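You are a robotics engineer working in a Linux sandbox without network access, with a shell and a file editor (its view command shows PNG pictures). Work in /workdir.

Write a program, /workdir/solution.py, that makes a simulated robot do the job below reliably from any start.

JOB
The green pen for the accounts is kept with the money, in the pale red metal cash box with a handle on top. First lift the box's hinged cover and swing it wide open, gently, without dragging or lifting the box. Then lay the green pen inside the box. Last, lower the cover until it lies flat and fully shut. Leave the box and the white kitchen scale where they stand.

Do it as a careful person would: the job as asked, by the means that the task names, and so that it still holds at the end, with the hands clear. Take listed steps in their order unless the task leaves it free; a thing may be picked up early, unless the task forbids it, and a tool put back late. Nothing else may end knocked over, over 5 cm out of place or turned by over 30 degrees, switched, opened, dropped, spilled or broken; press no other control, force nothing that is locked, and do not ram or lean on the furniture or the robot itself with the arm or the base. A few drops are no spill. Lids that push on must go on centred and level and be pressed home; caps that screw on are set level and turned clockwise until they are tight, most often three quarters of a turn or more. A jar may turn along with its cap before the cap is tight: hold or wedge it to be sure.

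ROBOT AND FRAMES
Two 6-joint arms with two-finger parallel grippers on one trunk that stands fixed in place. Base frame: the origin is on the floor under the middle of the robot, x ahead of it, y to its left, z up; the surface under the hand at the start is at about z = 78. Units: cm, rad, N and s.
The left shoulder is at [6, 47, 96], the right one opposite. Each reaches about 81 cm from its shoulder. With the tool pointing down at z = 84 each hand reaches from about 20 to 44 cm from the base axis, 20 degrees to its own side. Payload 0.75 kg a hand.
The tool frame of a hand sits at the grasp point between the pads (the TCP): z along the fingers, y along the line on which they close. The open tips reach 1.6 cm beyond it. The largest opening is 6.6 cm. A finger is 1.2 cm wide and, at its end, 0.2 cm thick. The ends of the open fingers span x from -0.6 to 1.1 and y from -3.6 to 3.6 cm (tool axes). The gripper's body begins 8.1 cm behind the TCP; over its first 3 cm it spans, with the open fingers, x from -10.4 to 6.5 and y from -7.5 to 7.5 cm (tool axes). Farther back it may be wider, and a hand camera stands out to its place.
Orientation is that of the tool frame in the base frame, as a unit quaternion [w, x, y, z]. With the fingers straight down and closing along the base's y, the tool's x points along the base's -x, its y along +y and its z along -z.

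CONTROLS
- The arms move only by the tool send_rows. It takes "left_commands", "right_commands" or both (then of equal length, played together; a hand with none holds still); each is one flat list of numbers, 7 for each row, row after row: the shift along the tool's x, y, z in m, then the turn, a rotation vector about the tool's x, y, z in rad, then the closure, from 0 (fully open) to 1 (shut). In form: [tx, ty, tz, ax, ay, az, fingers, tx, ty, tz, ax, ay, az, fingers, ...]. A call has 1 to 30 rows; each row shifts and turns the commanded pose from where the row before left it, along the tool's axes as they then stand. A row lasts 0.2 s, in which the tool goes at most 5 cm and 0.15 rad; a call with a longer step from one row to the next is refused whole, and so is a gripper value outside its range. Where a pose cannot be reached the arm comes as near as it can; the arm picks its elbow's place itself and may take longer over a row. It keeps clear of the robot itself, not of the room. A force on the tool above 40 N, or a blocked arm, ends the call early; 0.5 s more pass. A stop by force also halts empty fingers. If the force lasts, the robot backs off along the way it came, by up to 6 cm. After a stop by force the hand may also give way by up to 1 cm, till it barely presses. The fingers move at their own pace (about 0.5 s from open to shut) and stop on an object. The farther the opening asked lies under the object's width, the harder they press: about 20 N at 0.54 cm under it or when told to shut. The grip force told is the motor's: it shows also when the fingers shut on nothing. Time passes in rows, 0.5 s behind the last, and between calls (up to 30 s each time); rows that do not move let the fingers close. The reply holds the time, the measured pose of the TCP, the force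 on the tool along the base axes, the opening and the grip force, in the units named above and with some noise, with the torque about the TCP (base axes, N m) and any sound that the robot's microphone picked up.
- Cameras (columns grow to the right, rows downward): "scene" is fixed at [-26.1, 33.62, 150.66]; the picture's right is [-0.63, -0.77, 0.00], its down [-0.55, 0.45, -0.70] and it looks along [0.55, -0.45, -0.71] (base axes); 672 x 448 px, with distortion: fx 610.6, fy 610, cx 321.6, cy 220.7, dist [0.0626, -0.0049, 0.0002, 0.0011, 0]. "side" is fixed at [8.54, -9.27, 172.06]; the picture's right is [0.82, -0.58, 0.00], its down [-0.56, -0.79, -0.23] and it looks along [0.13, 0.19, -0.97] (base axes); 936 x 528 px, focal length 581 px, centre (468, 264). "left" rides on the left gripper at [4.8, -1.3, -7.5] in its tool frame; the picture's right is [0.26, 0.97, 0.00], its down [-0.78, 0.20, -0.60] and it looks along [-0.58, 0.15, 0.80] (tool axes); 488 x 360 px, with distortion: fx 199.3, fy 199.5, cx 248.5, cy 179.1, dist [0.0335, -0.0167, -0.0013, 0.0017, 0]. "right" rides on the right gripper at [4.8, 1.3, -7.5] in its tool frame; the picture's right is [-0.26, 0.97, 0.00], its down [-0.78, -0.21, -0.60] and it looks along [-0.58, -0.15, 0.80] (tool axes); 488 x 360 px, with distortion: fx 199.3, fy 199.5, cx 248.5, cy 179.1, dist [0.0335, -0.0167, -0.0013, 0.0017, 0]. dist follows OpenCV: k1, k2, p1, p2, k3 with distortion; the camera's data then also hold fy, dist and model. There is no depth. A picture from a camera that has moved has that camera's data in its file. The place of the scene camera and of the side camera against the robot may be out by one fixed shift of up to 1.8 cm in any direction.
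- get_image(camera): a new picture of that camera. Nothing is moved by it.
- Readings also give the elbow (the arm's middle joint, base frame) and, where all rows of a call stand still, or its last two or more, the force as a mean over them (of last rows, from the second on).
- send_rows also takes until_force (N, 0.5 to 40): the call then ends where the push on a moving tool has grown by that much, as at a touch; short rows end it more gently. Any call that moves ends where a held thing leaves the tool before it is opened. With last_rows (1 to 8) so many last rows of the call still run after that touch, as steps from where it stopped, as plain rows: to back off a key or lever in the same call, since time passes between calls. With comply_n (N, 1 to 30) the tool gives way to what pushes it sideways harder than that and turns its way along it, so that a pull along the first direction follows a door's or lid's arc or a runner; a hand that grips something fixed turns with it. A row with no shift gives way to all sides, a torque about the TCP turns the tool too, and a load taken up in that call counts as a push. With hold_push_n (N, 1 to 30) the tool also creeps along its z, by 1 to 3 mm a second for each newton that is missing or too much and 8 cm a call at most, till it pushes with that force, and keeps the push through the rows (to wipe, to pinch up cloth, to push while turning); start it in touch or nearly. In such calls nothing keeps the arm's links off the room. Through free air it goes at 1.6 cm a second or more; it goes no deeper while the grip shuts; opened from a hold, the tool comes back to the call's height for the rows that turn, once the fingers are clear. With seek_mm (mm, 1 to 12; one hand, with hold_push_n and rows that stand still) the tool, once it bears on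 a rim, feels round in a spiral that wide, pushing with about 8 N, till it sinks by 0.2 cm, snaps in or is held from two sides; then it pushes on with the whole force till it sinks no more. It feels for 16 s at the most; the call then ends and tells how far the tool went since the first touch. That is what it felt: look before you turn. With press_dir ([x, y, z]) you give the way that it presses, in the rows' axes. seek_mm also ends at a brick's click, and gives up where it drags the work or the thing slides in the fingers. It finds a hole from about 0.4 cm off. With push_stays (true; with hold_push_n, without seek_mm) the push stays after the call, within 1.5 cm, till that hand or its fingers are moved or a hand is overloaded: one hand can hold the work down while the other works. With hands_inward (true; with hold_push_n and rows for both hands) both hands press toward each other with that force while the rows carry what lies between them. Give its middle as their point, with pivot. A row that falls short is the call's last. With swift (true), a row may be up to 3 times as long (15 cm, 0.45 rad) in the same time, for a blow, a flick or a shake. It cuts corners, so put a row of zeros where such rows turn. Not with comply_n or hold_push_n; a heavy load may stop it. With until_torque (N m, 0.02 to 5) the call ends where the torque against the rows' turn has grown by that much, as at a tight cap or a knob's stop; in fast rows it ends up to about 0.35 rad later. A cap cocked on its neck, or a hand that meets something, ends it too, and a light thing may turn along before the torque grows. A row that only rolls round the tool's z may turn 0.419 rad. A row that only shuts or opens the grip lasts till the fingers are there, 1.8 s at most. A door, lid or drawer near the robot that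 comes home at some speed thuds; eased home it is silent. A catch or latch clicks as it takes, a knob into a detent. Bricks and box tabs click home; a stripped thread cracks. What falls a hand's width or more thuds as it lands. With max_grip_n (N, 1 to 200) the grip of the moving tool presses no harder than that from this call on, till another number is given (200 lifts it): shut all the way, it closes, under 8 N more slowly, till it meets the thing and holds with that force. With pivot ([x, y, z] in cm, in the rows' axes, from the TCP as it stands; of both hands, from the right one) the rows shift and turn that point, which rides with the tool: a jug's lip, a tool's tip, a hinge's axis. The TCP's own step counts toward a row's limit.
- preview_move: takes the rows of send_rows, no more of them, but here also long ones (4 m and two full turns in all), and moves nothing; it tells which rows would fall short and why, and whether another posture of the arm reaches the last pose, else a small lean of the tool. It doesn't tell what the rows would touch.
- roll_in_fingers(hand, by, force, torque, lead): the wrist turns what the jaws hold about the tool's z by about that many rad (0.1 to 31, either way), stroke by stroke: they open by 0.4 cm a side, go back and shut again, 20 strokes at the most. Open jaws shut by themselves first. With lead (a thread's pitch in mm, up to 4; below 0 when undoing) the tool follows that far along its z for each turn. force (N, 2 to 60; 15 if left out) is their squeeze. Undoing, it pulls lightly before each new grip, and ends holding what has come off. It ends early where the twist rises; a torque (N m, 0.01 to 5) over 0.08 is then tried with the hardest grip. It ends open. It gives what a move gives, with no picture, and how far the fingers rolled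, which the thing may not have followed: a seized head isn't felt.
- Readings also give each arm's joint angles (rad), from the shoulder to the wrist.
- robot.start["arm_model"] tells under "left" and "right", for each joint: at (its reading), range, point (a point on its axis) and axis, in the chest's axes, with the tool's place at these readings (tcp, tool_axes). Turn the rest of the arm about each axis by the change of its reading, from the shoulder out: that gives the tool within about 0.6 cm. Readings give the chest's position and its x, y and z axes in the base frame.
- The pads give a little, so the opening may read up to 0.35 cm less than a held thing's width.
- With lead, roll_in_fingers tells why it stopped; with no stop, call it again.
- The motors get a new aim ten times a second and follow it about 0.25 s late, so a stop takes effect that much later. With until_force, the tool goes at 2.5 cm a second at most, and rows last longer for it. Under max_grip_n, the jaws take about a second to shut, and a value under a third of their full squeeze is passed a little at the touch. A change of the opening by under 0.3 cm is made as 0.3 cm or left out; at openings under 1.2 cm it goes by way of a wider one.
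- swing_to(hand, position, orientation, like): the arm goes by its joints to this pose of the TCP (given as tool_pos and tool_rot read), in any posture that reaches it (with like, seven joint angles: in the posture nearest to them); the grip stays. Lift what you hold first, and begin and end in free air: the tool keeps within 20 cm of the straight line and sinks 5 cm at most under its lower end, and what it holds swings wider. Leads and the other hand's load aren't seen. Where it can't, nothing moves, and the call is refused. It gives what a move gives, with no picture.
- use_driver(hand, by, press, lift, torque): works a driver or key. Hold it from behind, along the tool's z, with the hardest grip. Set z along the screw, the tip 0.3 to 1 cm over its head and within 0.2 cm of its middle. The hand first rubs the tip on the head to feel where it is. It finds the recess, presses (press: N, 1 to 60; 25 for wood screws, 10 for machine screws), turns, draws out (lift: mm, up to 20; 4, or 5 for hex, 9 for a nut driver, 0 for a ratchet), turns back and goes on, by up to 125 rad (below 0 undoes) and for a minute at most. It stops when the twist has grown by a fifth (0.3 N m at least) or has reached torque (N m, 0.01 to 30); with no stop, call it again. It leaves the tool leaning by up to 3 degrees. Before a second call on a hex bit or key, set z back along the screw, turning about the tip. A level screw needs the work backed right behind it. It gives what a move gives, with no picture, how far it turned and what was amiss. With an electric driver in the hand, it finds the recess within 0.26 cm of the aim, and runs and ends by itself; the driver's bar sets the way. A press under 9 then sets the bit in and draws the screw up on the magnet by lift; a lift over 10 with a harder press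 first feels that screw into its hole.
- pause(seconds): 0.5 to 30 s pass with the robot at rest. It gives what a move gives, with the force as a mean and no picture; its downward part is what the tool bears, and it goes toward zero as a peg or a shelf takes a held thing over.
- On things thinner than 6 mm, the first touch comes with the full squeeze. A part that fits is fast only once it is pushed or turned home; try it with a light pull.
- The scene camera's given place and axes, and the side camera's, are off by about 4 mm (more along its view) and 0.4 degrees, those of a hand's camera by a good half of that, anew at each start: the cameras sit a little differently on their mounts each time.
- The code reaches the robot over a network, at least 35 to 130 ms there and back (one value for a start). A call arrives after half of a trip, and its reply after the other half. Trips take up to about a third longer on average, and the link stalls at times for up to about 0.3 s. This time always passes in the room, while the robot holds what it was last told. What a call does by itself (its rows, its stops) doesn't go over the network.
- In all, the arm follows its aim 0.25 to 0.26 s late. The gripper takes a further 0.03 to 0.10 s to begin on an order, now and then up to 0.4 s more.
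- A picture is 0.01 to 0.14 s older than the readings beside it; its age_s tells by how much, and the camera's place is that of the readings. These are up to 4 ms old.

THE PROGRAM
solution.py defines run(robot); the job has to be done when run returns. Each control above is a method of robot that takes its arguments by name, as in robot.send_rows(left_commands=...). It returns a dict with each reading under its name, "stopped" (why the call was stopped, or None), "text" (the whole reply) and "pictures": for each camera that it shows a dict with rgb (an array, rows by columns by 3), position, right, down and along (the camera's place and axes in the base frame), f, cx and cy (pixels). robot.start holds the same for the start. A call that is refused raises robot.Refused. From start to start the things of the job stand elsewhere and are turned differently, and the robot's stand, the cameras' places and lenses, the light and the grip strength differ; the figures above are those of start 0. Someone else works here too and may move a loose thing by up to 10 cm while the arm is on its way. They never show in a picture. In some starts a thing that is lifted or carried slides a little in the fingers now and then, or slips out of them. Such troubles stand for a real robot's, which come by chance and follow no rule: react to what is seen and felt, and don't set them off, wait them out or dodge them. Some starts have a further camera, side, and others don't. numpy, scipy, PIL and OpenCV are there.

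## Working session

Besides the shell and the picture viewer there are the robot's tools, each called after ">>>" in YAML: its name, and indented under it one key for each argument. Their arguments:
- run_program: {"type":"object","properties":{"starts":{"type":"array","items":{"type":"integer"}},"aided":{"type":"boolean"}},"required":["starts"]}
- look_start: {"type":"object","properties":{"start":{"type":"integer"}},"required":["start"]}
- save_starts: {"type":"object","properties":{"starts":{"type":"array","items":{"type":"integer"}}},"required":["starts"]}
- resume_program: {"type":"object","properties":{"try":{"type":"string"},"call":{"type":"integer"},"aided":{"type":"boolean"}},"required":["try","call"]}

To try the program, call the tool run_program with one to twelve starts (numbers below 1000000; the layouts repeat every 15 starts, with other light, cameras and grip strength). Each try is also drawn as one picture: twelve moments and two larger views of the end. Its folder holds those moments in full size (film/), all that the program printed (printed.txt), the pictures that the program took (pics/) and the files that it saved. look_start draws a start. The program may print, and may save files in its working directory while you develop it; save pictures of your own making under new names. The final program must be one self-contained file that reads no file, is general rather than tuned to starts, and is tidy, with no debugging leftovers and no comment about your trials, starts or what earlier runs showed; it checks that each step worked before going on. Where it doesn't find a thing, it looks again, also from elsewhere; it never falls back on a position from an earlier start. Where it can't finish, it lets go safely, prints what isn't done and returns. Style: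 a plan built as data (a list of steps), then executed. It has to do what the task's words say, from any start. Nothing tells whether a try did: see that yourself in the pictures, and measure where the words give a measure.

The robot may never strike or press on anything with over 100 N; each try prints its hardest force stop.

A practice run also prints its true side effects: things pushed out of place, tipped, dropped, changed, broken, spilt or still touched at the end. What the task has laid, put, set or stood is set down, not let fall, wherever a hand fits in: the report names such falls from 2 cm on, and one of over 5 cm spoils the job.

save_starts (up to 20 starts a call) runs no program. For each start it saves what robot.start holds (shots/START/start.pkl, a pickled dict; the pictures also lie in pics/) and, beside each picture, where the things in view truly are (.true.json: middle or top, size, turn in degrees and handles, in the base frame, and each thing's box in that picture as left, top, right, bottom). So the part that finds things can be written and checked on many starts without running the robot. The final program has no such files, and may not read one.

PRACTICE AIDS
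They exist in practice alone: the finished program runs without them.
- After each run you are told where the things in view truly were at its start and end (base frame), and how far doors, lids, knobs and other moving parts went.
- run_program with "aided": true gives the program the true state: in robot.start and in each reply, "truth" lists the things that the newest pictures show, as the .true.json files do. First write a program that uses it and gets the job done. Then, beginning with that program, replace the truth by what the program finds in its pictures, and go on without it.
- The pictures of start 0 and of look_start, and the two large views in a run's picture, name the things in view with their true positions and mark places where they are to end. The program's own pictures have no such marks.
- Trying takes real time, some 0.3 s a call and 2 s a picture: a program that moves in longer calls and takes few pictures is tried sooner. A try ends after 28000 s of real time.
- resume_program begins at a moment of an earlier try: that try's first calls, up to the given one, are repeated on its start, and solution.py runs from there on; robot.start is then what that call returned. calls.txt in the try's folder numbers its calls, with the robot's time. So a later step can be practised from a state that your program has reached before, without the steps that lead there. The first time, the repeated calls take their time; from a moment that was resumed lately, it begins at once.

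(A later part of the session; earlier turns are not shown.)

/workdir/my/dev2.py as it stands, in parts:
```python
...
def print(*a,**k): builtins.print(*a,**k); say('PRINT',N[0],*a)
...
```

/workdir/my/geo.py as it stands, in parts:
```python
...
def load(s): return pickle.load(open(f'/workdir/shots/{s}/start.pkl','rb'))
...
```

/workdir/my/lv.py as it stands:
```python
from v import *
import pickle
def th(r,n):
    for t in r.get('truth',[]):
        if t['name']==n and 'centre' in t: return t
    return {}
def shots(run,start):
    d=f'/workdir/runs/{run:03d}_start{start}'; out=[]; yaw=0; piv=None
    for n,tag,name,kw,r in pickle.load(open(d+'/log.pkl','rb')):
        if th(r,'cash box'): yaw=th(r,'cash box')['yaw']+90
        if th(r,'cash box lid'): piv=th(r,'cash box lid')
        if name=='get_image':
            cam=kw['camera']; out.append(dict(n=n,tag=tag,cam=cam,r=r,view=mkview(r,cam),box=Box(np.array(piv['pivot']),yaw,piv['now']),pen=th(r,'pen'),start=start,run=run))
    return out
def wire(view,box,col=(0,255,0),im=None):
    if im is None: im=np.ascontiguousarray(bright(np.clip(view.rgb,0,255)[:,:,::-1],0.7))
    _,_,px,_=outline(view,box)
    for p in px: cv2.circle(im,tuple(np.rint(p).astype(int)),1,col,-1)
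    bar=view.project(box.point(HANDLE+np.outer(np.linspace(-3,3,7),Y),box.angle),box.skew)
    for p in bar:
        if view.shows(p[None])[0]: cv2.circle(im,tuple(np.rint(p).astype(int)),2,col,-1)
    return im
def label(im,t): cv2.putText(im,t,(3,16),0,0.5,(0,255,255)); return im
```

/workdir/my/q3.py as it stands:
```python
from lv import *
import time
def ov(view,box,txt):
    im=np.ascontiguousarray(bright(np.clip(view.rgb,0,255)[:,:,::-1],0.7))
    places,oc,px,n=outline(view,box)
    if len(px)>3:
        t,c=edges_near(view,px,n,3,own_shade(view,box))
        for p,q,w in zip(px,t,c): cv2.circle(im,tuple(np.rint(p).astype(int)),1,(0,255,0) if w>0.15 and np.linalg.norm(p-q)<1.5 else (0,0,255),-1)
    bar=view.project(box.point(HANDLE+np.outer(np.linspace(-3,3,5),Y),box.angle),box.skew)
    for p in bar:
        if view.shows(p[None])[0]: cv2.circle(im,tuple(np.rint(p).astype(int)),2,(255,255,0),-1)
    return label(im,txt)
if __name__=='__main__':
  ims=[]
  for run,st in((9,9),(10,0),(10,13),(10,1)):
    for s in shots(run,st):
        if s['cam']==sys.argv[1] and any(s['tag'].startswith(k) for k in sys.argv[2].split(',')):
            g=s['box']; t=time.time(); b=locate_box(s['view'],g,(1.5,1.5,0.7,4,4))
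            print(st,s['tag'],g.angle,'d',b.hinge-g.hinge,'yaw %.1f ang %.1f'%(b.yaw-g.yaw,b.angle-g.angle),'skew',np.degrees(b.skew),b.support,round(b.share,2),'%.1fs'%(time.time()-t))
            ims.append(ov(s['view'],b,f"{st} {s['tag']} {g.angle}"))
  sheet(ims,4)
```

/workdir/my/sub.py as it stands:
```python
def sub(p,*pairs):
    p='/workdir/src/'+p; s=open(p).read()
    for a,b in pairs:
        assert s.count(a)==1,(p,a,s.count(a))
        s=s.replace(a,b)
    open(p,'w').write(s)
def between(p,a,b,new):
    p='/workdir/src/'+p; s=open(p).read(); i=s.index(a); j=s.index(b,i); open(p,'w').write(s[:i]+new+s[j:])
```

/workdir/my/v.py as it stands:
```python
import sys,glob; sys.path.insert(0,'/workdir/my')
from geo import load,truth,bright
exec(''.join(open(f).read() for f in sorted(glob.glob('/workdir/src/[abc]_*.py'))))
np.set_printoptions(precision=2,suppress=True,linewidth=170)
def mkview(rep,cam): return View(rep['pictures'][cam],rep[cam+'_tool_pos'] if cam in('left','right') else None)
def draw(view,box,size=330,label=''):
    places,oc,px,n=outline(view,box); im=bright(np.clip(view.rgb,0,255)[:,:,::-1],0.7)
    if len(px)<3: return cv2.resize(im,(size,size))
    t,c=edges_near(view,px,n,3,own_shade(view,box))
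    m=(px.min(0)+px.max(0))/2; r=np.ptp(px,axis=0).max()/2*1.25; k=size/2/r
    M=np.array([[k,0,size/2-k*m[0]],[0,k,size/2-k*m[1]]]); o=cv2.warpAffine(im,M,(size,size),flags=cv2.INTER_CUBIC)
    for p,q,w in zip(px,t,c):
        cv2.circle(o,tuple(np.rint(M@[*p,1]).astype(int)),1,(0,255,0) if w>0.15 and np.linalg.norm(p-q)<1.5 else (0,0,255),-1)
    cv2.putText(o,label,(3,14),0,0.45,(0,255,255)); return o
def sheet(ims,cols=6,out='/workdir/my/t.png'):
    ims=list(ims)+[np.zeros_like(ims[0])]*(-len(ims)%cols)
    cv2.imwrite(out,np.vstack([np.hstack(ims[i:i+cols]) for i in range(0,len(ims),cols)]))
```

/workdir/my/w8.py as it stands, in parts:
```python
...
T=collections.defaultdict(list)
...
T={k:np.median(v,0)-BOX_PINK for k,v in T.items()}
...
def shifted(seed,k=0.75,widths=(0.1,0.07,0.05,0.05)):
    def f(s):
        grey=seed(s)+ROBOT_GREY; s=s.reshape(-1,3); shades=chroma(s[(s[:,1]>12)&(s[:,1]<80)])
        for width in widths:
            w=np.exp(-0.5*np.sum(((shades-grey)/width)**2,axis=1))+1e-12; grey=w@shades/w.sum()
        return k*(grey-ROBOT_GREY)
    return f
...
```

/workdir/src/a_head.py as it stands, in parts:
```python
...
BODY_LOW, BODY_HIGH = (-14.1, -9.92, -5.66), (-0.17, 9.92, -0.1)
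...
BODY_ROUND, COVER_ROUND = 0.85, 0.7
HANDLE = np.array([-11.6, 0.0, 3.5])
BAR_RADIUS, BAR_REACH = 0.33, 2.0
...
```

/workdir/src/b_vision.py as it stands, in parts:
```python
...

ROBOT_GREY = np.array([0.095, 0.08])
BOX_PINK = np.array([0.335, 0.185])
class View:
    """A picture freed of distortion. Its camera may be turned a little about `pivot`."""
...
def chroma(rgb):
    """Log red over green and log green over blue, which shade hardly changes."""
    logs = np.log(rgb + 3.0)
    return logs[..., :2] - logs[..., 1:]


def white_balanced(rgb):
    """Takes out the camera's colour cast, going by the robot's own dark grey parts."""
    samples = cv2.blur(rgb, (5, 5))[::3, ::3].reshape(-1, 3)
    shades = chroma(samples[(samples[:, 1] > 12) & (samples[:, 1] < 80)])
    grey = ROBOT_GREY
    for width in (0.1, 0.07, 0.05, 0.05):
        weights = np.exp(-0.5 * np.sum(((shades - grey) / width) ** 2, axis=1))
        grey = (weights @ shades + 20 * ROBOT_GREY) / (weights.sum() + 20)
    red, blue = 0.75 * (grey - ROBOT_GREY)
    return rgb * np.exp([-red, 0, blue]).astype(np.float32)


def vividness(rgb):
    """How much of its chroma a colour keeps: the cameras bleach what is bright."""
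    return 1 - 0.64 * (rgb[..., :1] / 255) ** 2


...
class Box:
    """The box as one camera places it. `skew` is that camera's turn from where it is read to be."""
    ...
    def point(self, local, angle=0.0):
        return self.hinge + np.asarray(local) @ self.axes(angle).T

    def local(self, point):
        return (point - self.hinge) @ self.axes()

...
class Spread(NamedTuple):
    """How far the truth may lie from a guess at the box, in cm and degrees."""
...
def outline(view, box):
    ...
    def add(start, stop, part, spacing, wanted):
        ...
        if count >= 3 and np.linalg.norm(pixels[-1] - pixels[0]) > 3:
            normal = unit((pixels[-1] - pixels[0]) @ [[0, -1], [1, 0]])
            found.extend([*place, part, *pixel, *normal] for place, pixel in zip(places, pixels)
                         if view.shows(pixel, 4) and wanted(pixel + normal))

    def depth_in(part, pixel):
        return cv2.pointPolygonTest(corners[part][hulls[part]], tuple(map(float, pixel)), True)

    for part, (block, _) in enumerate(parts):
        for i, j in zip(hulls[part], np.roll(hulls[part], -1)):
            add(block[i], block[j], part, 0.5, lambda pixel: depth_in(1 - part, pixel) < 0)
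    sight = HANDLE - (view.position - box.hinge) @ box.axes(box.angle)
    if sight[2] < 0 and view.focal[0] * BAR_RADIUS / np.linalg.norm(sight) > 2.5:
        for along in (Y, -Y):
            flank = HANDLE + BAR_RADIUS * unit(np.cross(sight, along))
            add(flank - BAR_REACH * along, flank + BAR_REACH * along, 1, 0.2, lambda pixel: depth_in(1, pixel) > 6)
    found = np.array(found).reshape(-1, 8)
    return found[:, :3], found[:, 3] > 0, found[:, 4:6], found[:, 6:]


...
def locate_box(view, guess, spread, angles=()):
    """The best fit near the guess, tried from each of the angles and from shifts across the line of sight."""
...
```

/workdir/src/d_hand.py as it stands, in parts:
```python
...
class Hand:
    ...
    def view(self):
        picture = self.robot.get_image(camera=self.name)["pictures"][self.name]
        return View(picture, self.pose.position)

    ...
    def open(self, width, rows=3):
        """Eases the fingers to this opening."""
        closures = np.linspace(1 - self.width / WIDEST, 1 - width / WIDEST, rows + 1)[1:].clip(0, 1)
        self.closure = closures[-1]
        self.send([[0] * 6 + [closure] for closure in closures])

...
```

```bash
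cd /workdir/my && cat > w10.py <<'E'
from w8 import *
def gains(c): return np.exp([-c[0],0,c[1]]).astype(np.float32)
def eq(tint,widths=(0.1,0.07,0.05,0.05),mix=1.0,lo=12):
    def f(s):
        s=s.reshape(-1,3); cast=c0=chroma(s.mean(0))-tint; dark=s[(s[:,1]>lo)&(s[:,1]<80)]
        for width in widths:
            off=chroma(dark*gains(cast))-ROBOT_GREY
            w=np.exp(-0.5*np.sum((off/width)**2,axis=1)); cast=cast+w@off/(w.sum()+20)
        return mix*cast+(1-mix)*c0
    return f
def gw2(off):
    return lambda s: chroma(s.reshape(-1,3).mean(0))-off
E=dict(g3=shifted(gw2([0.19,0.13]),0.9),e1=eq([0.19,0.13]),e2=eq([0.23,0.15]),e3=eq([0.19,0.13],(0.08,0.06,0.05)),e4=eq([0.19,0.13],lo=20),e5=eq([0.16,0.11],mix=0.8))
for gain in([0,0],[-0.2,-0.1],[0.15,0.1]):
  print('extra cast',gain)
  g=np.exp([gain[0],0,-gain[1]]).astype(np.float32)
  for cam in('scene','side','left','right'):
    DD=[d for d in D if d['cam']==cam and (d['start'],cam) in T and (d['src'] or cam in('scene','side'))][::1 if gain==[0,0] else 3]
    o=f'{cam:6}'
    for n,e in E.items():
        r=np.array([T[d['start'],cam]+gain-e(np.minimum(d['small']*g,255)) for d in DD]); m=np.linalg.norm(r,axis=1)
        o+=f" {n} {r.mean(0)} {np.median(m):.3f}/{np.percentile(m,95):.2f}/{m.max():.2f}"
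    print(o,flush=True)
E
python3 w10.py
```

```text
extra cast [0, 0]
scene  g3 [0.01 0.02] 0.024/0.07/0.08 e1 [0.01 0.02] 0.023/0.07/0.09 e2 [0.01 0.02] 0.023/0.08/0.10 e3 [0.01 0.02] 0.023/0.07/0.09 e4 [0.01 0.02] 0.023/0.07/0.10 e5 [0.01 0.01] 0.023/0.07/0.10
side   g3 [0.01 0.01] 0.020/0.06/0.07 e1 [0.01 0.01] 0.020/0.06/0.07 e2 [0.01 0.01] 0.020/0.06/0.08 e3 [0.01 0.01] 0.020/0.05/0.07 e4 [0.01 0.01] 0.020/0.06/0.07 e5 [ 0. -0.] 0.016/0.05/0.06
left   g3 [-0.01 -0.  ] 0.024/0.06/0.08 e1 [-0.01 -0.  ] 0.027/0.06/0.10 e2 [-0.01 -0.  ] 0.027/0.06/0.10 e3 [-0.01 -0.  ] 0.027/0.06/0.09 e4 [-0.01 -0.  ] 0.028/0.06/0.09 e5 [-0.01 -0.  ] 0.028/0.06/0.10
right  g3 [-0.01  0.01] 0.036/0.08/0.15 e1 [-0.01  0.01] 0.029/0.09/0.14 e2 [-0.01  0.01] 0.029/0.09/0.19 e3 [-0.01  0.01] 0.028/0.08/0.17 e4 [-0.01  0.01] 0.028/0.09/0.13 e5 [-0.01  0.01] 0.031/0.09/0.15
extra cast [-0.2, -0.1]
scene  g3 [-0.02 -0.  ] 0.032/0.07/0.09 e1 [0.01 0.02] 0.029/0.07/0.08 e2 [0.01 0.02] 0.030/0.07/0.08 e3 [0.01 0.02] 0.028/0.07/0.08 e4 [0.01 0.02] 0.030/0.07/0.08 e5 [0.01 0.01] 0.026/0.07/0.10
side   g3 [-0.02 -0.  ] 0.027/0.06/0.06 e1 [0.01 0.01] 0.021/0.05/0.06 e2 [0.01 0.01] 0.020/0.05/0.06 e3 [0.01 0.01] 0.021/0.05/0.06 e4 [0.01 0.01] 0.020/0.05/0.06 e5 [ 0. -0.] 0.020/0.04/0.05
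left   g3 [-0.05 -0.02] 0.053/0.10/0.13 e1 [-0.01 -0.  ] 0.027/0.06/0.09 e2 [-0.01 -0.  ] 0.026/0.06/0.09 e3 [-0.01  0.  ] 0.027/0.06/0.08 e4 [-0.01 -0.  ] 0.027/0.06/0.08 e5 [-0.01 -0.  ] 0.025/0.06/0.08
right  g3 [-0.05 -0.01] 0.055/0.11/0.16 e1 [-0.01  0.01] 0.030/0.08/0.13 e2 [-0.01  0.01] 0.029/0.09/0.13 e3 [-0.01  0.01] 0.029/0.08/0.14 e4 [-0.01  0.01] 0.029/0.08/0.13 e5 [-0.02  0.  ] 0.031/0.10/0.14
extra cast [0.15, 0.1]
scene  g3 [0.03 0.03] 0.054/0.09/0.09 e1 [0.01 0.02] 0.029/0.07/0.08 e2 [0.01 0.02] 0.030/0.07/0.08 e3 [0.01 0.02] 0.029/0.07/0.09 e4 [0.01 0.02] 0.030/0.07/0.08 e5 [0.01 0.01] 0.025/0.08/0.10
side   g3 [0.03 0.03] 0.047/0.08/0.09 e1 [0.01 0.01] 0.020/0.05/0.06 e2 [0.01 0.01] 0.020/0.05/0.06 e3 [0.01 0.01] 0.021/0.05/0.06 e4 [0.01 0.01] 0.020/0.05/0.06 e5 [ 0. -0.] 0.021/0.04/0.04
left   g3 [0.02 0.02] 0.029/0.07/0.11 e1 [-0.01 -0.  ] 0.027/0.06/0.09 e2 [-0.01 -0.  ] 0.026/0.05/0.09 e3 [-0.01  0.  ] 0.026/0.06/0.08 e4 [-0.01 -0.  ] 0.027/0.06/0.08 e5 [-0.  0.] 0.026/0.05/0.08
right  g3 [0.01 0.02] 0.033/0.09/0.16 e1 [-0.01  0.01] 0.029/0.09/0.13 e2 [-0.01  0.01] 0.030/0.09/0.16 e3 [-0.01  0.01] 0.029/0.09/0.16 e4 [-0.01  0.01] 0.028/0.09/0.13 e5 [-0.01  0.01] 0.031/0.08/0.14
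```

```bash
cd /workdir/my && cat sub.py && python3 - <<'E'
from sub import *
between('b_vision.py','def white_balanced','def vividness','''def white_balanced(rgb):
    """Takes out the camera's colour cast: roughly by the picture's mean, then by the robot's dark grey parts."""
    def without(cast, colours):
        return colours * np.exp([-cast[0], 0, cast[1]]).astype(np.float32)

    samples = cv2.blur(rgb, (5, 5))[::3, ::3].reshape(-1, 3)
    dark = samples[(samples[:, 1] > 12) & (samples[:, 1] < 80)]
    cast = chroma(samples.mean(axis=0)) - ROOM_TINT
    for width in (0.1, 0.07, 0.05, 0.05):
        off = chroma(without(cast, dark)) - ROBOT_GREY
        weights = np.exp(-0.5 * np.sum((off / width) ** 2, axis=1))
        cast = cast + weights @ off / (weights.sum() + 20)
    return without(cast, rgb)


''')
sub('b_vision.py',("ROBOT_GREY = np","ROOM_TINT = np.array([0.19, 0.13])\nROBOT_GREY = np"))
E
sed -n 1,10p ../src/b_vision.py; grep -n -A18 'def white_balanced' ../src/b_vision.py
cat > w11.py <<'E'
from v import *
import pickle,time
from multiprocessing import Pool
cv2.setNumThreads(1)
A=[a for a in pickle.load(open('all.pkl','rb')) if a['fit'] and a['run']>=18]
P=dict(plain=(1,1,1),cold=(0.8,1,1.12),warm=(1.15,1,0.88),dim=(0.65,)*3,bright=(1.4,)*3)
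def one(i):
    a=A[i]; pic=dict(a['pic']); pic['rgb']=np.clip(pic['rgb']*np.array(P[mode]),0,255).astype(np.uint8)
    v=View(pic,a['pivot']); b=locate_box(v,Box(**a['guess']),Spread(*a['spread']),a['angles']); o=Box(**a['fit'])
    return (a['run'],a['start'],a['n'],a['cam'],a['tag'],o.trusted,o.share,b.trusted,b.share,b.support,b.angle-o.angle,float(np.linalg.norm(b.point(HANDLE,b.angle)-o.point(HANDLE,o.angle))),o.angle-a['box']['angle'],b.angle-a['box']['angle'])
if __name__=='__main__':
  for mode in sys.argv[2:]:
    with Pool(2) as p: R=p.map(one,range(0,len(A),int(sys.argv[1])),4)
    print(mode,len(R),'share old %.3f new %.3f'%(np.mean([r[6] for r in R]),np.mean([r[8] for r in R])),'untrusted old',sum(not r[5] for r in R),'new',sum(not r[7] for r in R),'dist median %.2f'%np.median([r[11] for r in R]),flush=True)
    for r in R:
        if r[5]!=r[7] or abs(r[10])>2.5 or r[11]>0.7: print('   ',*[round(float(x),2) if isinstance(x,float) else x for x in r])
E
export OMP_NUM_THREADS=1 OPENBLAS_NUM_THREADS=1; time python3 w11.py 1 plain
```

```text
def sub(p,*pairs):
    p='/workdir/src/'+p; s=open(p).read()
    for a,b in pairs:
        assert s.count(a)==1,(p,a,s.count(a))
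        s=s.replace(a,b)
    open(p,'w').write(s)
def between(p,a,b,new):
    p='/workdir/src/'+p; s=open(p).read(); i=s.index(a); j=s.index(b,i); open(p,'w').write(s[:i]+new+s[j:])
# ---------------------------------------------------------------- pictures

ROOM_TINT = np.array([0.19, 0.13])
ROBOT_GREY = np.array([0.095, 0.08])
BOX_PINK = np.array([0.335, 0.185])


class View:
    """A picture freed of distortion. Its camera may be turned a little about `pivot`."""

58:def white_balanced(rgb):
59-    """Takes out the camera's colour cast: roughly by the picture's mean, then by the robot's dark grey parts."""
60-    def without(cast, colours):
61-        return colours * np.exp([-cast[0], 0, cast[1]]).astype(np.float32)
62-
63-    samples = cv2.blur(rgb, (5, 5))[::3, ::3].reshape(-1, 3)
64-    dark = samples[(samples[:, 1] > 12) & (samples[:, 1] < 80)]
65-    cast = chroma(samples.mean(axis=0)) - ROOM_TINT
66-    for width in (0.1, 0.07, 0.05, 0.05):
67-        off = chroma(without(cast, dark)) - ROBOT_GREY
68-        weights = np.exp(-0.5 * np.sum((off / width) ** 2, axis=1))
69-        cast = cast + weights @ off / (weights.sum() + 20)
70-    return without(cast, rgb)
71-
72-
73-def vividness(rgb):
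74-    """How much of its chroma a colour keeps: the cameras bleach what is bright."""
75-    return 1 - 0.64 * (rgb[..., :1] / 255) ** 2
76-multiprocessing.pool.RemoteTraceback: 
"""
Traceback (most recent call last):
  File "/workdir/my/w11.py", line 9, in one
    v=View(pic,a['pivot']); b=locate_box(v,Box(**a['guess']),Spread(*a['spread']),a['angles']); o=Box(**a['fit'])
                              ~~~~~~~~~~^^^^^^^^^^^^^^^^^^^^^^^^^^^^^^^^^^^^^^^^^^^^^^^^^^^^^^
  File "<string>", line 340, in locate_box
TypeError: 'NoneType' object is not iterable
"""

The above exception was the direct cause of the following exception:

Traceback (most recent call last):
  File "/workdir/my/w11.py", line 13, in <module>
    with Pool(2) as p: R=p.map(one,range(0,len(A),int(sys.argv[1])),4)
                         ~~~~~^^^^^^^^^^^^^^^^^^^^^^^^^^^^^^^^^^^^^^^^
TypeError: 'NoneType' object is not iterable

real	3m0.136s
user	5m47.334s
sys	0m3.533s
```

```bash
cd /workdir/my && sed -i "s/Spread(\*a\['spread'\]),a\['angles'\])/Spread(*a['spread']),() if a['angles'] is None else a['angles'])/; s/and a\['run'\]>=18\]/and (a['run']>=20 or a['run']==18)]/" w11.py; export OMP_NUM_THREADS=1 OPENBLAS_NUM_THREADS=1; time python3 w11.py 1 plain
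```

```text
plain 461 share old 0.869 new 0.873 untrusted old 6 new 3 dist median 0.02
    18 62 50 right swing_cover_up True 0.72 True 0.68 82 3.48 0.31 -2.02 1.45
    18 63 43 left hand_cover_over True 0.92 True 0.86 83 -0.15 0.73 -2.85 -3.0
    18 63 48 right swing_cover_up False 0.36 True 0.74 105 9.95 2.39 -8.62 1.34
    18 63 50 left watch_box True 0.79 True 0.84 129 62.77 12.57 -2.25 60.52
    18 66 31 right fork_cover False 0.54 True 0.69 110 -1.87 0.24 0.2 -1.67
    18 71 47 right swing_cover_up True 0.65 True 0.75 101 -0.19 0.92 0.76 0.57
    18 71 50 right swing_cover_up True 0.74 False 0.58 75 2.03 2.19 -2.24 -0.21
    18 71 52 right swing_cover_up True 0.77 True 0.64 83 -3.02 2.74 -0.06 -3.09
    18 71 84 left watch_box True 0.92 True 0.94 162 8.93 1.85 3.18 12.1
    18 71 135 left watch_box True 0.91 True 0.95 162 13.81 2.84 1.0 14.81
    18 88 51 right swing_cover_up True 0.68 True 0.67 89 -1.24 0.71 1.1 -0.13
    18 88 53 right swing_cover_up True 0.8 True 0.77 101 1.47 1.16 0.52 1.99
    20 61 44 left hand_cover_over True 0.77 True 0.92 85 38.83 7.01 -39.73 -0.9
    20 61 89 left hand_cover_over True 0.81 True 0.81 88 -0.8 5.74 -3.17 -3.97
    20 61 110 right look_into_box False 0.43 True 0.87 194 0.52 2.39 0.13 0.64
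    20 61 112 right look_into_box False 0.33 True 0.85 197 6.92 1.13 -6.03 0.89
    20 61 114 right look_into_box True 0.67 True 0.84 207 -4.16 1.15 3.96 -0.2
    20 61 160 right lay_pen True 0.88 True 0.89 200 -4.0 0.6 3.39 -0.61
    20 61 228 left check_shut True 0.94 True 0.94 113 5.23 1.25 -5.02 0.21
    20 64 47 left hand_cover_over True 0.85 True 0.88 93 -33.32 9.03 -1.0 -34.32
    20 67 53 right swing_cover_up True 0.77 True 0.62 79 0.52 0.73 0.93 1.45
    20 67 55 right swing_cover_up True 0.74 True 0.72 84 -0.09 1.07 0.86 0.77
    20 67 114 left watch_box True 0.84 True 0.88 140 -6.07 1.49 -3.43 -9.5
    20 67 125 left watch_box True 0.75 True 0.85 133 -1.36 0.78 -2.59 -3.95
    20 70 45 left hand_cover_over True 0.82 True 0.82 81 3.16 1.38 -1.29 1.86
    20 72 34 right fork_cover True 0.66 True 0.65 90 1.03 3.23 -2.32 -1.28
    20 72 46 left hand_cover_over True 0.88 True 0.9 94 4.6 1.0 -5.72 -1.12
    20 72 53 right swing_cover_up True 0.72 True 0.66 82 -0.13 1.41 0.42 0.3
    20 72 127 left watch_box True 0.84 True 0.85 127 4.43 1.42 -6.65 -2.23
    20 72 141 left take_handle True 0.66 True 0.8 60 1.55 0.87 -3.3 -1.75
    20 74 33 right fork_cover True 0.95 True 0.96 151 0.27 1.05 -0.73 -0.46
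    20 74 45 left hand_cover_over True 0.86 True 0.89 86 -0.85 1.02 -1.16 -2.01
    20 74 68 right look_into_box False 0.32 True 0.87 174 -2.51 4.33 2.85 0.34
    21 61 140 left take_handle True 0.61 False 0.47 59 8.72 2.45 -0.84 7.89
    21 61 143 left take_handle True 0.62 False 0.6 82 0.01 0.01 -1.24 -1.23
    21 67 57 right swing_cover_up True 0.86 True 0.77 74 0.31 1.1 -0.17 0.14
    21 67 121 right fork_cover True 0.91 True 0.83 119 1.78 0.97 -0.11 1.67
    21 76 36 right fork_cover True 0.8 True 0.84 141 0.04 1.32 1.83 1.87
    21 80 57 right swing_cover_up True 0.69 True 0.71 84 0.8 1.27 1.24 2.05
    21 81 6 left watch_box False 0.0 True 0.93 112 -1.59 2.25 0.0 -1.59
real	3m43.354s
user	7m8.418s
sys	0m2.937s
```

```bash
cd /workdir/my && cat > w12.py <<'E'
from q3 import *
import collections
A=[a for a in pickle.load(open('all.pkl','rb')) if a['fit'] and a['run']>=20]
G=collections.defaultdict(list)
for a in A: G[a['tag'],a['cam'],int(a['box']['angle']>10)+int(a['box']['angle']>60)].append((round(float(a['fit']['share']),2),a['run'],a['start'],a['n'],a['fit']['support']))
for k,v in G.items(): print(k,len(v),'median',np.median([x[0] for x in v]),'minsupport',min(x[4] for x in v),sorted(v)[:4])
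ims=[]
for r,s,n in[(21,61,140),(21,61,143),(20,72,141),(20,72,34)]:
    a=next(a for a in A if (a['run'],a['start'],a['n'])==(r,s,n)); v=View(a['pic'],a['pivot']); b=locate_box(v,Box(**a['guess']),Spread(*a['spread']),a['angles'])
    ims.append(ov(v,b,f"{s}:{n} {b.angle:.0f} true {a['box']['angle']} {b.share:.2f}"))
sheet(ims,2)
E
python3 w12.py
```

```text
('watch_box', 'left', 0) 16 median 0.98 minsupport 0 [(0.0, 21, 81, 6, 0), (0.96, 20, 61, 6, 110), (0.96, 20, 61, 51, 118), (0.96, 20, 70, 6, 124)]
('take_handle', 'left', 0) 30 median 0.97 minsupport 108 [(0.89, 20, 70, 8, 124), (0.89, 20, 70, 11, 120), (0.92, 21, 67, 12, 119), (0.92, 21, 80, 11, 123)]
('fork_cover', 'right', 1) 30 median 0.795 minsupport 61 [(0.64, 21, 61, 36, 61), (0.65, 20, 70, 36, 99), (0.66, 20, 72, 34, 76), (0.68, 20, 61, 35, 104)]
('hand_cover_over', 'left', 1) 15 median 0.88 minsupport 69 [(0.69, 21, 61, 45, 69), (0.77, 20, 61, 44, 96), (0.81, 20, 61, 89, 80), (0.82, 20, 70, 45, 92)]
('swing_cover_up', 'right', 2) 49 median 0.75 minsupport 72 [(0.65, 20, 69, 53, 76), (0.65, 21, 78, 53, 78), (0.66, 20, 64, 55, 77), (0.69, 21, 80, 57, 74)]
('check_open', 'right', 2) 14 median 0.91 minsupport 128 [(0.84, 20, 70, 59, 128), (0.85, 21, 80, 61, 150), (0.9, 20, 69, 61, 141), (0.91, 20, 64, 61, 155)]
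('look_into_box', 'right', 2) 33 median 0.91 minsupport 72 [(0.32, 20, 74, 68, 72), (0.33, 20, 61, 112, 81), (0.43, 20, 61, 110, 97), (0.67, 20, 61, 114, 162)]
('lay_pen', 'right', 2) 14 median 0.925 minsupport 189 [(0.87, 20, 69, 109, 189), (0.88, 20, 61, 160, 204), (0.88, 21, 61, 112, 197), (0.91, 20, 64, 120, 201)]
('watch_box', 'left', 2) 22 median 0.935 minsupport 121 [(0.75, 20, 67, 125, 121), (0.84, 20, 67, 114, 143), (0.84, 20, 72, 127, 126), (0.85, 20, 72, 125, 124)]
('fork_cover', 'right', 2) 28 median 0.91 minsupport 101 [(0.8, 20, 70, 120, 112), (0.81, 21, 78, 159, 128), (0.83, 20, 70, 117, 148), (0.85, 20, 72, 120, 101)]
('swing_cover_down', 'left', 1) 31 median 0.9 minsupport 81 [(0.81, 20, 69, 135, 83), (0.82, 20, 61, 187, 81), (0.85, 20, 69, 131, 94), (0.86, 20, 69, 133, 92)]
('take_handle', 'left', 1) 28 median 0.785 minsupport 56 [(0.61, 21, 61, 140, 75), (0.62, 21, 61, 143, 84), (0.64, 21, 76, 147, 86), (0.66, 20, 72, 141, 56)]
('check_shut', 'left', 0) 14 median 0.95 minsupport 101 [(0.82, 20, 70, 167, 103), (0.86, 21, 61, 181, 101), (0.93, 21, 67, 172, 115), (0.94, 20, 61, 228, 116)]
```

View /workdir/my/t.png

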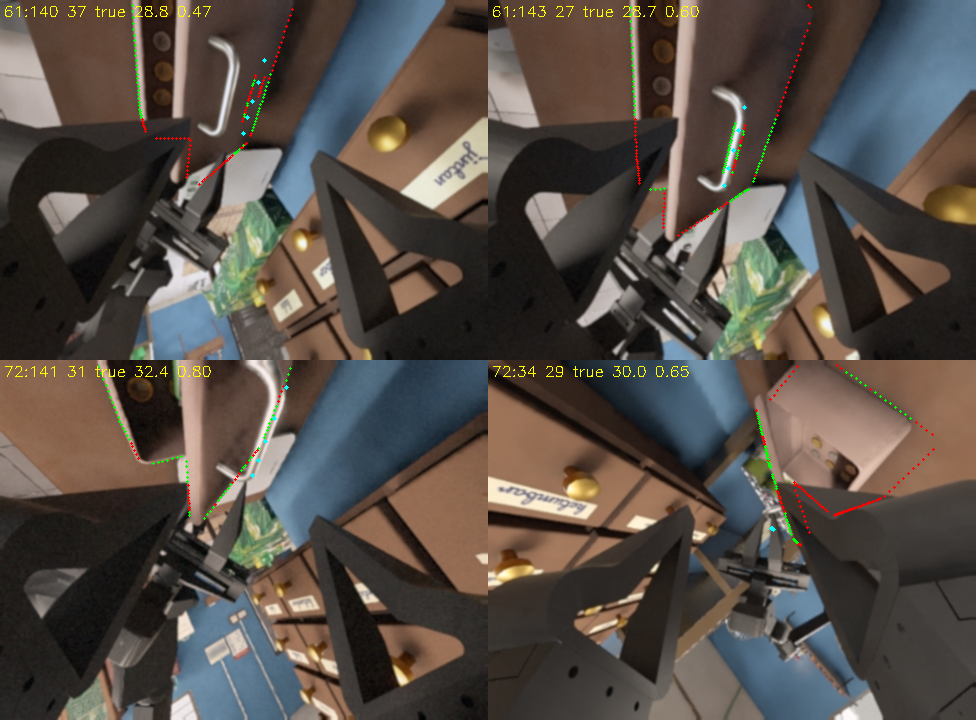

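```bash
cd /workdir/my && cp -r ../src /workdir/my/src_bak1 && cat > w13.py <<'E'
# regression over recorded fits with today's spreads; usage: w13.py name step modes...
from v import *
import pickle,time,collections,os
from multiprocessing import Pool
cv2.setNumThreads(1)
A=[a for a in pickle.load(open('all.pkl','rb')) if a['fit'] and a['run']>=20]
if os.environ.get('TAGS'): A=[a for a in A if a['tag'] in os.environ['TAGS'].split(',')]
P=dict(plain=(1,1,1),cold=(0.8,1,1.12),warm=(1.15,1,0.88),dim=(0.65,)*3,bright=(1.4,)*3)
def one(i):
    a=A[i]; pic=dict(a['pic']); pic['rgb']=np.clip(pic['rgb']*np.array(P[mode]),0,255).astype(np.uint8)
    sp=Spread(*a['spread']); g=Box(**a['guess']); an=() if a['angles'] is None else a['angles']
    if sp.angle>20: sp=sp._replace(angle=3.0); an=(); g.angle=a['box']['angle']+2*(a['box']['angle']>5)
    if a['run']==20 and a['tag']=='swing_cover_up': sp=Spread(0.5,0.4,0.7,10,1.0)
    if a['tag'] in('look_into_box','lay_pen'): g.angle=a['box']['angle']
    v=View(pic,a['pivot']); b=locate_box(v,g,sp,an); t=Box(**a['box'])
    return dict(id=(a['run'],a['start'],a['n']),key=(a['tag'],a['cam'],int(t.angle>10)+int(t.angle>60)),fit=vars(b),trusted=b.trusted,da=b.angle-t.angle,d=b.point(HANDLE,b.angle)-t.point(HANDLE,t.angle),dh=b.hinge-t.hinge)
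def report(R):
    G=collections.defaultdict(list)
    for r in R: G[r['key']].append(r)
    for k,v in sorted(G.items()):
        da=np.array([r['da'] for r in v]); d=np.array([r['d'] for r in v]); dh=np.array([r['dh'] for r in v]); sh=np.array([r['fit']['share'] for r in v])
        w=v[np.abs(da-np.median(da)).argmax()]
        print(f"{k[0]:17}{k[1]:6}{k[2]} n{len(v):3} bad {sum(not r['trusted'] for r in v)} share {np.median(sh):.2f}/{sh.min():.2f} ang {da.mean():+.1f} sd {da.std():.2f} worst {w['da']:+.1f} {w['id']} handle sd {d.std(0)} hinge sd {dh.std(0)}")
if __name__=='__main__':
  for mode in sys.argv[3:]:
    with Pool(2) as p: R=p.map(one,range(0,len(A),int(sys.argv[2])),4)
    pickle.dump(R,open(f'R_{sys.argv[1]}_{mode}.pkl','wb')); print(mode); report(R)
E
export OMP_NUM_THREADS=1 OPENBLAS_NUM_THREADS=1; time python3 w13.py base 1 plain dim bright
```

```text
plain
check_open       right 2 n 14 bad 0 share 0.92/0.84 ang +0.0 sd 0.39 worst -0.8 (21, 61, 61) handle sd [1.43 1.62 0.41] hinge sd [1.42 1.63 0.42]
check_shut       left  0 n 14 bad 0 share 0.95/0.82 ang -0.4 sd 0.72 worst +1.0 (20, 69, 169) handle sd [0.7  0.65 0.39] hinge sd [0.71 0.61 0.45]
fork_cover       right 1 n 30 bad 0 share 0.80/0.65 ang -0.3 sd 0.98 worst +2.1 (21, 72, 32) handle sd [1.76 1.42 0.49] hinge sd [1.81 1.41 0.55]
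fork_cover       right 2 n 28 bad 0 share 0.90/0.79 ang +0.3 sd 0.37 worst +1.7 (21, 67, 121) handle sd [1.42 1.67 0.44] hinge sd [1.42 1.68 0.43]
hand_cover_over  left  1 n 15 bad 0 share 0.90/0.63 ang -0.3 sd 1.38 worst +3.4 (20, 74, 45) handle sd [1.81 2.88 0.74] hinge sd [1.92 2.91 0.77]
lay_pen          right 2 n 14 bad 0 share 0.91/0.81 ang -0.3 sd 0.20 worst +0.1 (20, 64, 120) handle sd [0.11 0.41 0.4 ] hinge sd [0.13 0.41 0.41]
look_into_box    right 2 n 33 bad 0 share 0.90/0.82 ang +0.0 sd 0.43 worst +1.0 (21, 61, 68) handle sd [0.11 0.44 0.45] hinge sd [0.14 0.45 0.44]
swing_cover_down left  1 n 31 bad 0 share 0.91/0.77 ang -1.0 sd 1.26 worst -5.3 (20, 72, 133) handle sd [0.71 0.87 0.58] hinge sd [0.73 0.8  0.68]
swing_cover_up   right 2 n 49 bad 0 share 0.74/0.62 ang +0.1 sd 0.89 worst -2.0 (21, 78, 53) handle sd [1.59 1.76 0.48] hinge sd [1.63 1.76 0.47]
take_handle      left  0 n 30 bad 0 share 0.98/0.88 ang -0.0 sd 0.07 worst -0.2 (20, 61, 53) handle sd [0.57 0.64 0.32] hinge sd [0.57 0.61 0.32]
take_handle      left  1 n 28 bad 2 share 0.83/0.47 ang -0.3 sd 1.90 worst +7.9 (21, 61, 140) handle sd [0.64 0.83 0.57] hinge sd [0.47 0.74 0.62]
watch_box        left  0 n 16 bad 0 share 0.98/0.82 ang +0.3 sd 1.54 worst +3.1 (20, 61, 6) handle sd [0.8  0.79 0.76] hinge sd [0.84 0.77 0.92]
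watch_box        left  2 n 22 bad 0 share 0.93/0.75 ang +0.7 sd 2.75 worst +8.6 (21, 72, 97) handle sd [0.96 0.62 0.53] hinge sd [0.99 0.62 0.52]
dim
check_open       right 2 n 14 bad 0 share 0.91/0.85 ang -0.1 sd 0.38 worst -1.0 (21, 61, 61) handle sd [1.46 1.59 0.45] hinge sd [1.43 1.6  0.45]
check_shut       left  0 n 14 bad 0 share 0.97/0.83 ang -0.3 sd 0.52 worst +0.5 (20, 69, 169) handle sd [0.72 0.63 0.39] hinge sd [0.72 0.59 0.43]
fork_cover       right 1 n 30 bad 2 share 0.77/0.55 ang -0.4 sd 1.45 worst -6.1 (20, 72, 37) handle sd [1.42 1.38 0.52] hinge sd [1.5  1.37 0.57]
fork_cover       right 2 n 28 bad 0 share 0.90/0.79 ang +0.0 sd 0.32 worst -0.7 (20, 70, 120) handle sd [1.43 1.65 0.43] hinge sd [1.42 1.66 0.43]
hand_cover_over  left  1 n 15 bad 1 share 0.89/0.55 ang +0.3 sd 1.75 worst +4.7 (20, 70, 45) handle sd [1.53 0.84 0.72] hinge sd [1.55 0.83 0.82]
lay_pen          right 2 n 14 bad 0 share 0.93/0.91 ang -0.2 sd 0.21 worst +0.3 (20, 64, 120) handle sd [0.11 0.41 0.41] hinge sd [0.13 0.41 0.41]
look_into_box    right 2 n 33 bad 0 share 0.92/0.85 ang +0.1 sd 0.43 worst +1.0 (21, 61, 68) handle sd [0.13 0.44 0.43] hinge sd [0.17 0.45 0.43]
swing_cover_down left  1 n 31 bad 0 share 0.92/0.61 ang -0.7 sd 1.30 worst -5.1 (20, 72, 133) handle sd [0.73 0.79 0.57] hinge sd [0.76 0.76 0.68]
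swing_cover_up   right 2 n 49 bad 1 share 0.73/0.59 ang +0.0 sd 0.80 worst -2.1 (21, 78, 53) handle sd [1.6  1.64 0.47] hinge sd [1.65 1.64 0.46]
take_handle      left  0 n 30 bad 0 share 0.98/0.86 ang -0.0 sd 0.07 worst -0.2 (20, 61, 53) handle sd [0.57 0.63 0.32] hinge sd [0.57 0.6  0.32]
take_handle      left  1 n 28 bad 12 share 0.64/0.29 ang -1.1 sd 0.92 worst -3.4 (20, 72, 139) handle sd [0.5  1.09 0.56] hinge sd [0.55 1.02 0.56]
watch_box        left  0 n 16 bad 0 share 0.99/0.80 ang +0.5 sd 1.79 worst +3.1 (20, 61, 6) handle sd [0.75 0.68 0.69] hinge sd [0.78 0.66 0.93]
watch_box        left  2 n 22 bad 1 share 0.90/0.02 ang +0.7 sd 2.42 worst +7.5 (21, 72, 97) handle sd [0.77 0.6  0.49] hinge sd [0.71 0.6  0.53]
bright
check_open       right 2 n 14 bad 2 share 0.74/0.50 ang +0.0 sd 0.81 worst +1.6 (20, 61, 103) handle sd [1.55 1.64 0.46] hinge sd [1.57 1.65 0.46]
check_shut       left  0 n 14 bad 0 share 0.95/0.80 ang -1.0 sd 1.96 worst -7.3 (21, 75, 178) handle sd [0.98 0.79 0.55] hinge sd [1.03 0.75 0.6 ]
fork_cover       right 1 n 30 bad 10 share 0.70/0.50 ang -1.0 sd 2.14 worst -9.0 (21, 61, 33) handle sd [1.68 1.62 0.74] hinge sd [1.68 1.62 0.78]
fork_cover       right 2 n 28 bad 7 share 0.69/0.52 ang -0.7 sd 1.39 worst -5.3 (21, 61, 125) handle sd [1.55 1.9  0.49] hinge sd [1.54 1.92 0.48]
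hand_cover_over  left  1 n 15 bad 0 share 0.89/0.65 ang -0.1 sd 1.23 worst +3.5 (20, 72, 46) handle sd [2.42 2.45 0.56] hinge sd [2.5  2.48 0.58]
lay_pen          right 2 n 14 bad 0 share 0.76/0.61 ang -0.1 sd 0.76 worst +1.3 (20, 64, 120) handle sd [0.23 0.39 0.46] hinge sd [0.17 0.38 0.47]
look_into_box    right 2 n 33 bad 4 share 0.75/0.25 ang +0.3 sd 1.78 worst +7.2 (20, 74, 70) handle sd [1.02 0.37 0.62] hinge sd [1.05 0.36 0.59]
swing_cover_down left  1 n 31 bad 0 share 0.91/0.72 ang -1.0 sd 1.12 worst -5.1 (20, 72, 133) handle sd [0.71 0.86 0.57] hinge sd [0.72 0.8  0.67]
swing_cover_up   right 2 n 49 bad 24 share 0.62/0.42 ang +0.1 sd 0.79 worst +2.4 (21, 80, 53) handle sd [1.62 1.78 0.47] hinge sd [1.64 1.77 0.47]
take_handle      left  0 n 30 bad 0 share 0.94/0.77 ang -0.0 sd 0.07 worst -0.2 (20, 61, 53) handle sd [0.59 0.71 0.3 ] hinge sd [0.59 0.67 0.3 ]
take_handle      left  1 n 28 bad 2 share 0.82/0.56 ang -0.7 sd 1.35 worst +3.6 (21, 72, 169) handle sd [0.52 0.77 0.54] hinge sd [0.49 0.69 0.57]
watch_box        left  0 n 16 bad 0 share 0.94/0.82 ang -1.8 sd 2.03 worst -6.4 (21, 75, 6) handle sd [1.04 1.   0.48] hinge sd [1.1  0.98 0.65]
watch_box        left  2 n 22 bad 0 share 0.85/0.66 ang +0.1 sd 2.10 worst +6.0 (21, 72, 97) handle sd [0.75 0.7  0.66] hinge sd [0.82 0.7  0.61]
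real	5m29.874s
user	10m44.189s
sys	0m4.727s
```

```bash
cd /workdir/my && cat > w14.py <<'E'
from q3 import *
# w14.py Rname mode tag cls key count : overlays of the worst fits
name,mode,tag,cls,key,cnt=sys.argv[1:7]
P=dict(plain=(1,1,1),cold=(0.8,1,1.12),warm=(1.15,1,0.88),dim=(0.65,)*3,bright=(1.4,)*3)
A={(a['run'],a['start'],a['n']):a for a in pickle.load(open('all.pkl','rb'))}
R=[r for r in pickle.load(open(f'R_{name}_{mode}.pkl','rb')) if r['key'][0]==tag and r['key'][2]==int(cls)]
md=np.median([r['d'] for r in R],0)
R.sort(key=dict(d=lambda r:-np.linalg.norm(r['d']-md),a=lambda r:-abs(r['da']),s=lambda r:r['fit']['share'])[key])
ims=[]
for r in R[:int(cnt)]:
    a=A[r['id']]; pic=dict(a['pic']); pic['rgb']=np.clip(pic['rgb']*np.array(P[mode]),0,255).astype(np.uint8)
    v=View(pic,a['pivot']); b=Box(**r['fit']); ims.append(ov(v,b,f"{r['id']} {b.angle:.0f} true {a['box']['angle']} {b.share:.2f} {r['d'].round(1)}"))
sheet(ims,3)
E
python3 w14.py base plain hand_cover_over 1 d 6
```

```text
(no output)
```

View /workdir/my/t.png

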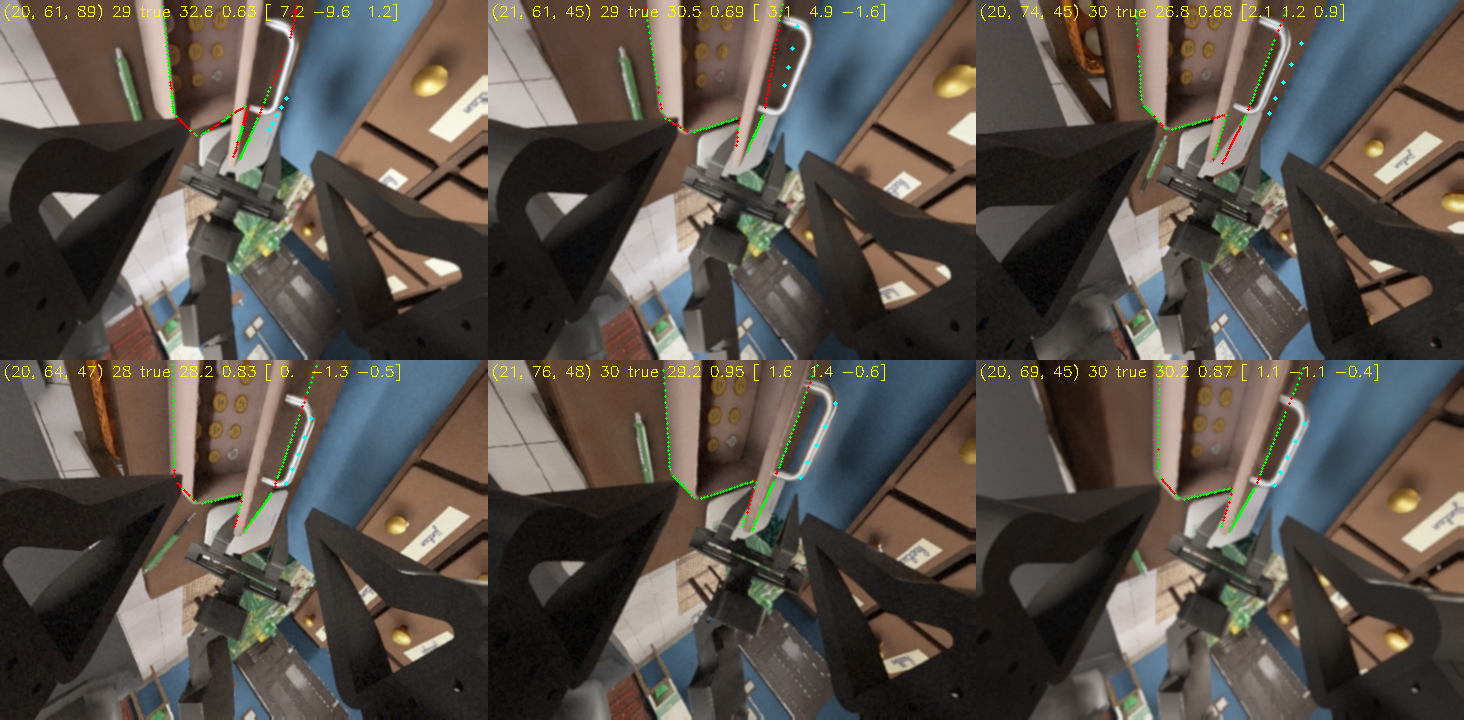

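```bash
cd /workdir/my && python3 - <<'E'
from sub import *
sub('b_vision.py',('''    for part, (block, _) in enumerate(parts):
        for i, j in zip(hulls[part], np.roll(hulls[part], -1)):
            add(block[i], block[j], part, 0.5, lambda pixel: depth_in(1 - part, pixel) < 0)
''','''    dark_gap = 12 < box.angle < 50 and abs(box.local(view.position)[1]) < BODY_HIGH[1]
    for part, (block, _) in enumerate(parts):
        for start, stop in zip(block[hulls[part]], block[np.roll(hulls[part], -1)]):
            lip = dark_gap and part == 1 and max(start[0], stop[0]) < FRONT_RIM[0]
            add(start, stop, part, 0.5, lambda pixel: lip or depth_in(1 - part, pixel) < 0)
    if dark_gap:
        add(FRONT_RIM + 9 * Y, FRONT_RIM - 9 * Y, 0, 0.5, lambda pixel: depth_in(0, pixel) > 6 > -depth_in(1, pixel) * -1 + 12)
'''))
sub('b_vision.py',('depth_in(0, pixel) > 6 > -depth_in(1, pixel) * -1 + 12','min(depth_in(0, pixel), -depth_in(1, pixel)) > 6'))
sub('a_head.py',('HANDLE = np','FRONT_RIM = np.array([-13.9, 0.0, -0.1])\nHANDLE = np'))
E
export OMP_NUM_THREADS=1 OPENBLAS_NUM_THREADS=1; TAGS=hand_cover_over python3 w13.py in1 1 plain;  python3 w14.py in1 plain hand_cover_over 1 d 6
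```

```text
plain
hand_cover_over  left  1 n 15 bad 1 share 0.86/0.55 ang +1.1 sd 2.12 worst +4.5 (20, 74, 45) handle sd [0.84 1.5  0.75] hinge sd [0.97 1.54 0.9 ]
```

View /workdir/my/t.png

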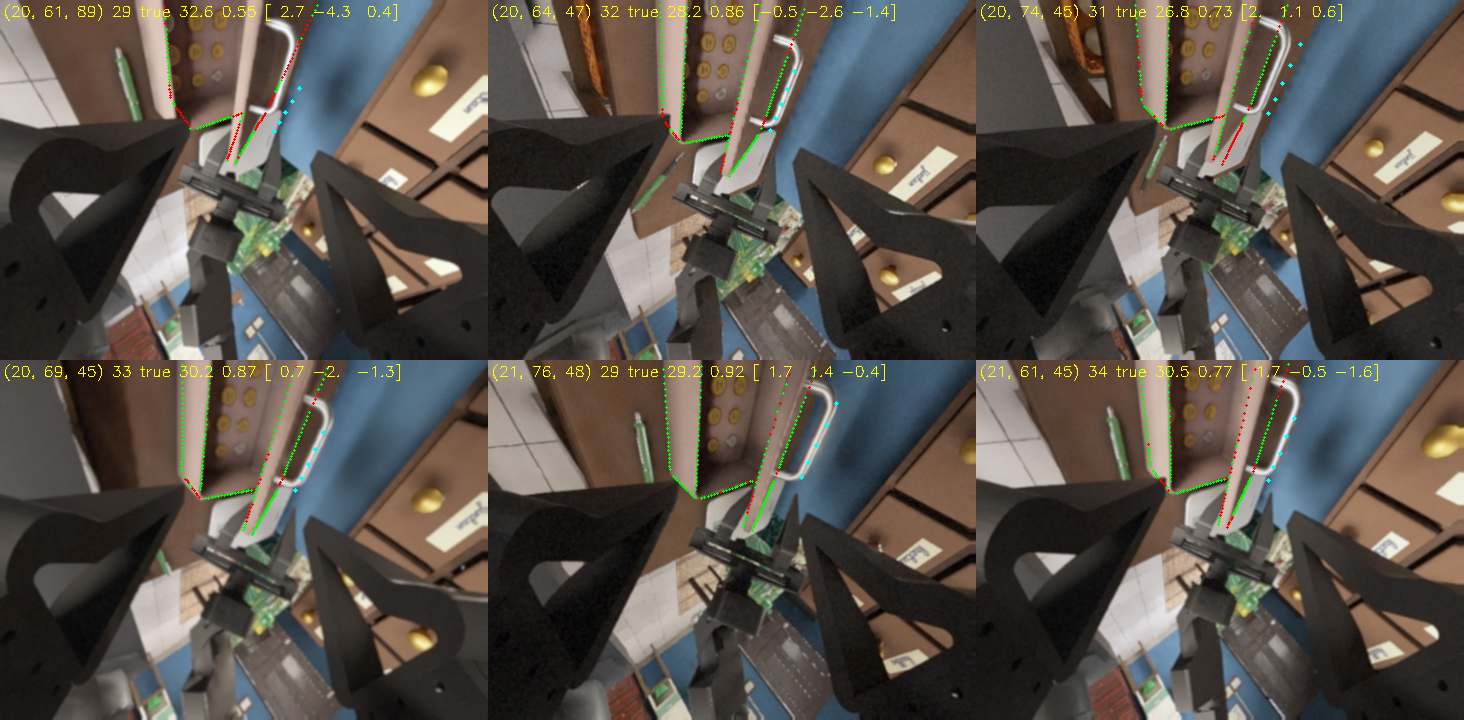

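```bash
cd /workdir/my && export OMP_NUM_THREADS=1 OPENBLAS_NUM_THREADS=1; TAGS=hand_cover_over,take_handle,swing_cover_down python3 w13.py in1 1 plain dim;  python3 w14.py in1 dim take_handle 1 s 6
```

```text
plain
hand_cover_over  left  1 n 15 bad 1 share 0.86/0.55 ang +1.1 sd 2.12 worst +4.5 (20, 74, 45) handle sd [0.84 1.5  0.75] hinge sd [0.97 1.54 0.9 ]
swing_cover_down left  1 n 31 bad 0 share 0.90/0.66 ang -0.8 sd 2.46 worst -12.4 (20, 70, 131) handle sd [0.8  0.82 0.68] hinge sd [0.74 0.78 0.67]
take_handle      left  0 n 30 bad 0 share 0.98/0.88 ang -0.0 sd 0.07 worst -0.2 (20, 61, 53) handle sd [0.57 0.64 0.32] hinge sd [0.57 0.61 0.32]
take_handle      left  1 n 28 bad 1 share 0.76/0.59 ang -0.1 sd 1.02 worst -3.0 (20, 72, 139) handle sd [0.57 0.78 0.57] hinge sd [0.55 0.69 0.68]
dim
hand_cover_over  left  1 n 15 bad 0 share 0.83/0.60 ang +0.9 sd 1.60 worst +3.7 (20, 74, 45) handle sd [2.61 1.45 0.96] hinge sd [2.64 1.49 0.99]
swing_cover_down left  1 n 31 bad 1 share 0.87/0.59 ang -1.5 sd 3.68 worst -16.1 (20, 69, 135) handle sd [0.94 0.8  0.81] hinge sd [0.76 0.75 0.69]
take_handle      left  0 n 30 bad 0 share 0.98/0.86 ang -0.0 sd 0.07 worst -0.2 (20, 61, 53) handle sd [0.57 0.63 0.32] hinge sd [0.57 0.6  0.32]
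take_handle      left  1 n 28 bad 13 share 0.63/0.34 ang +0.7 sd 1.70 worst +5.0 (21, 61, 140) handle sd [0.62 1.06 0.53] hinge sd [0.54 0.99 0.64]
```

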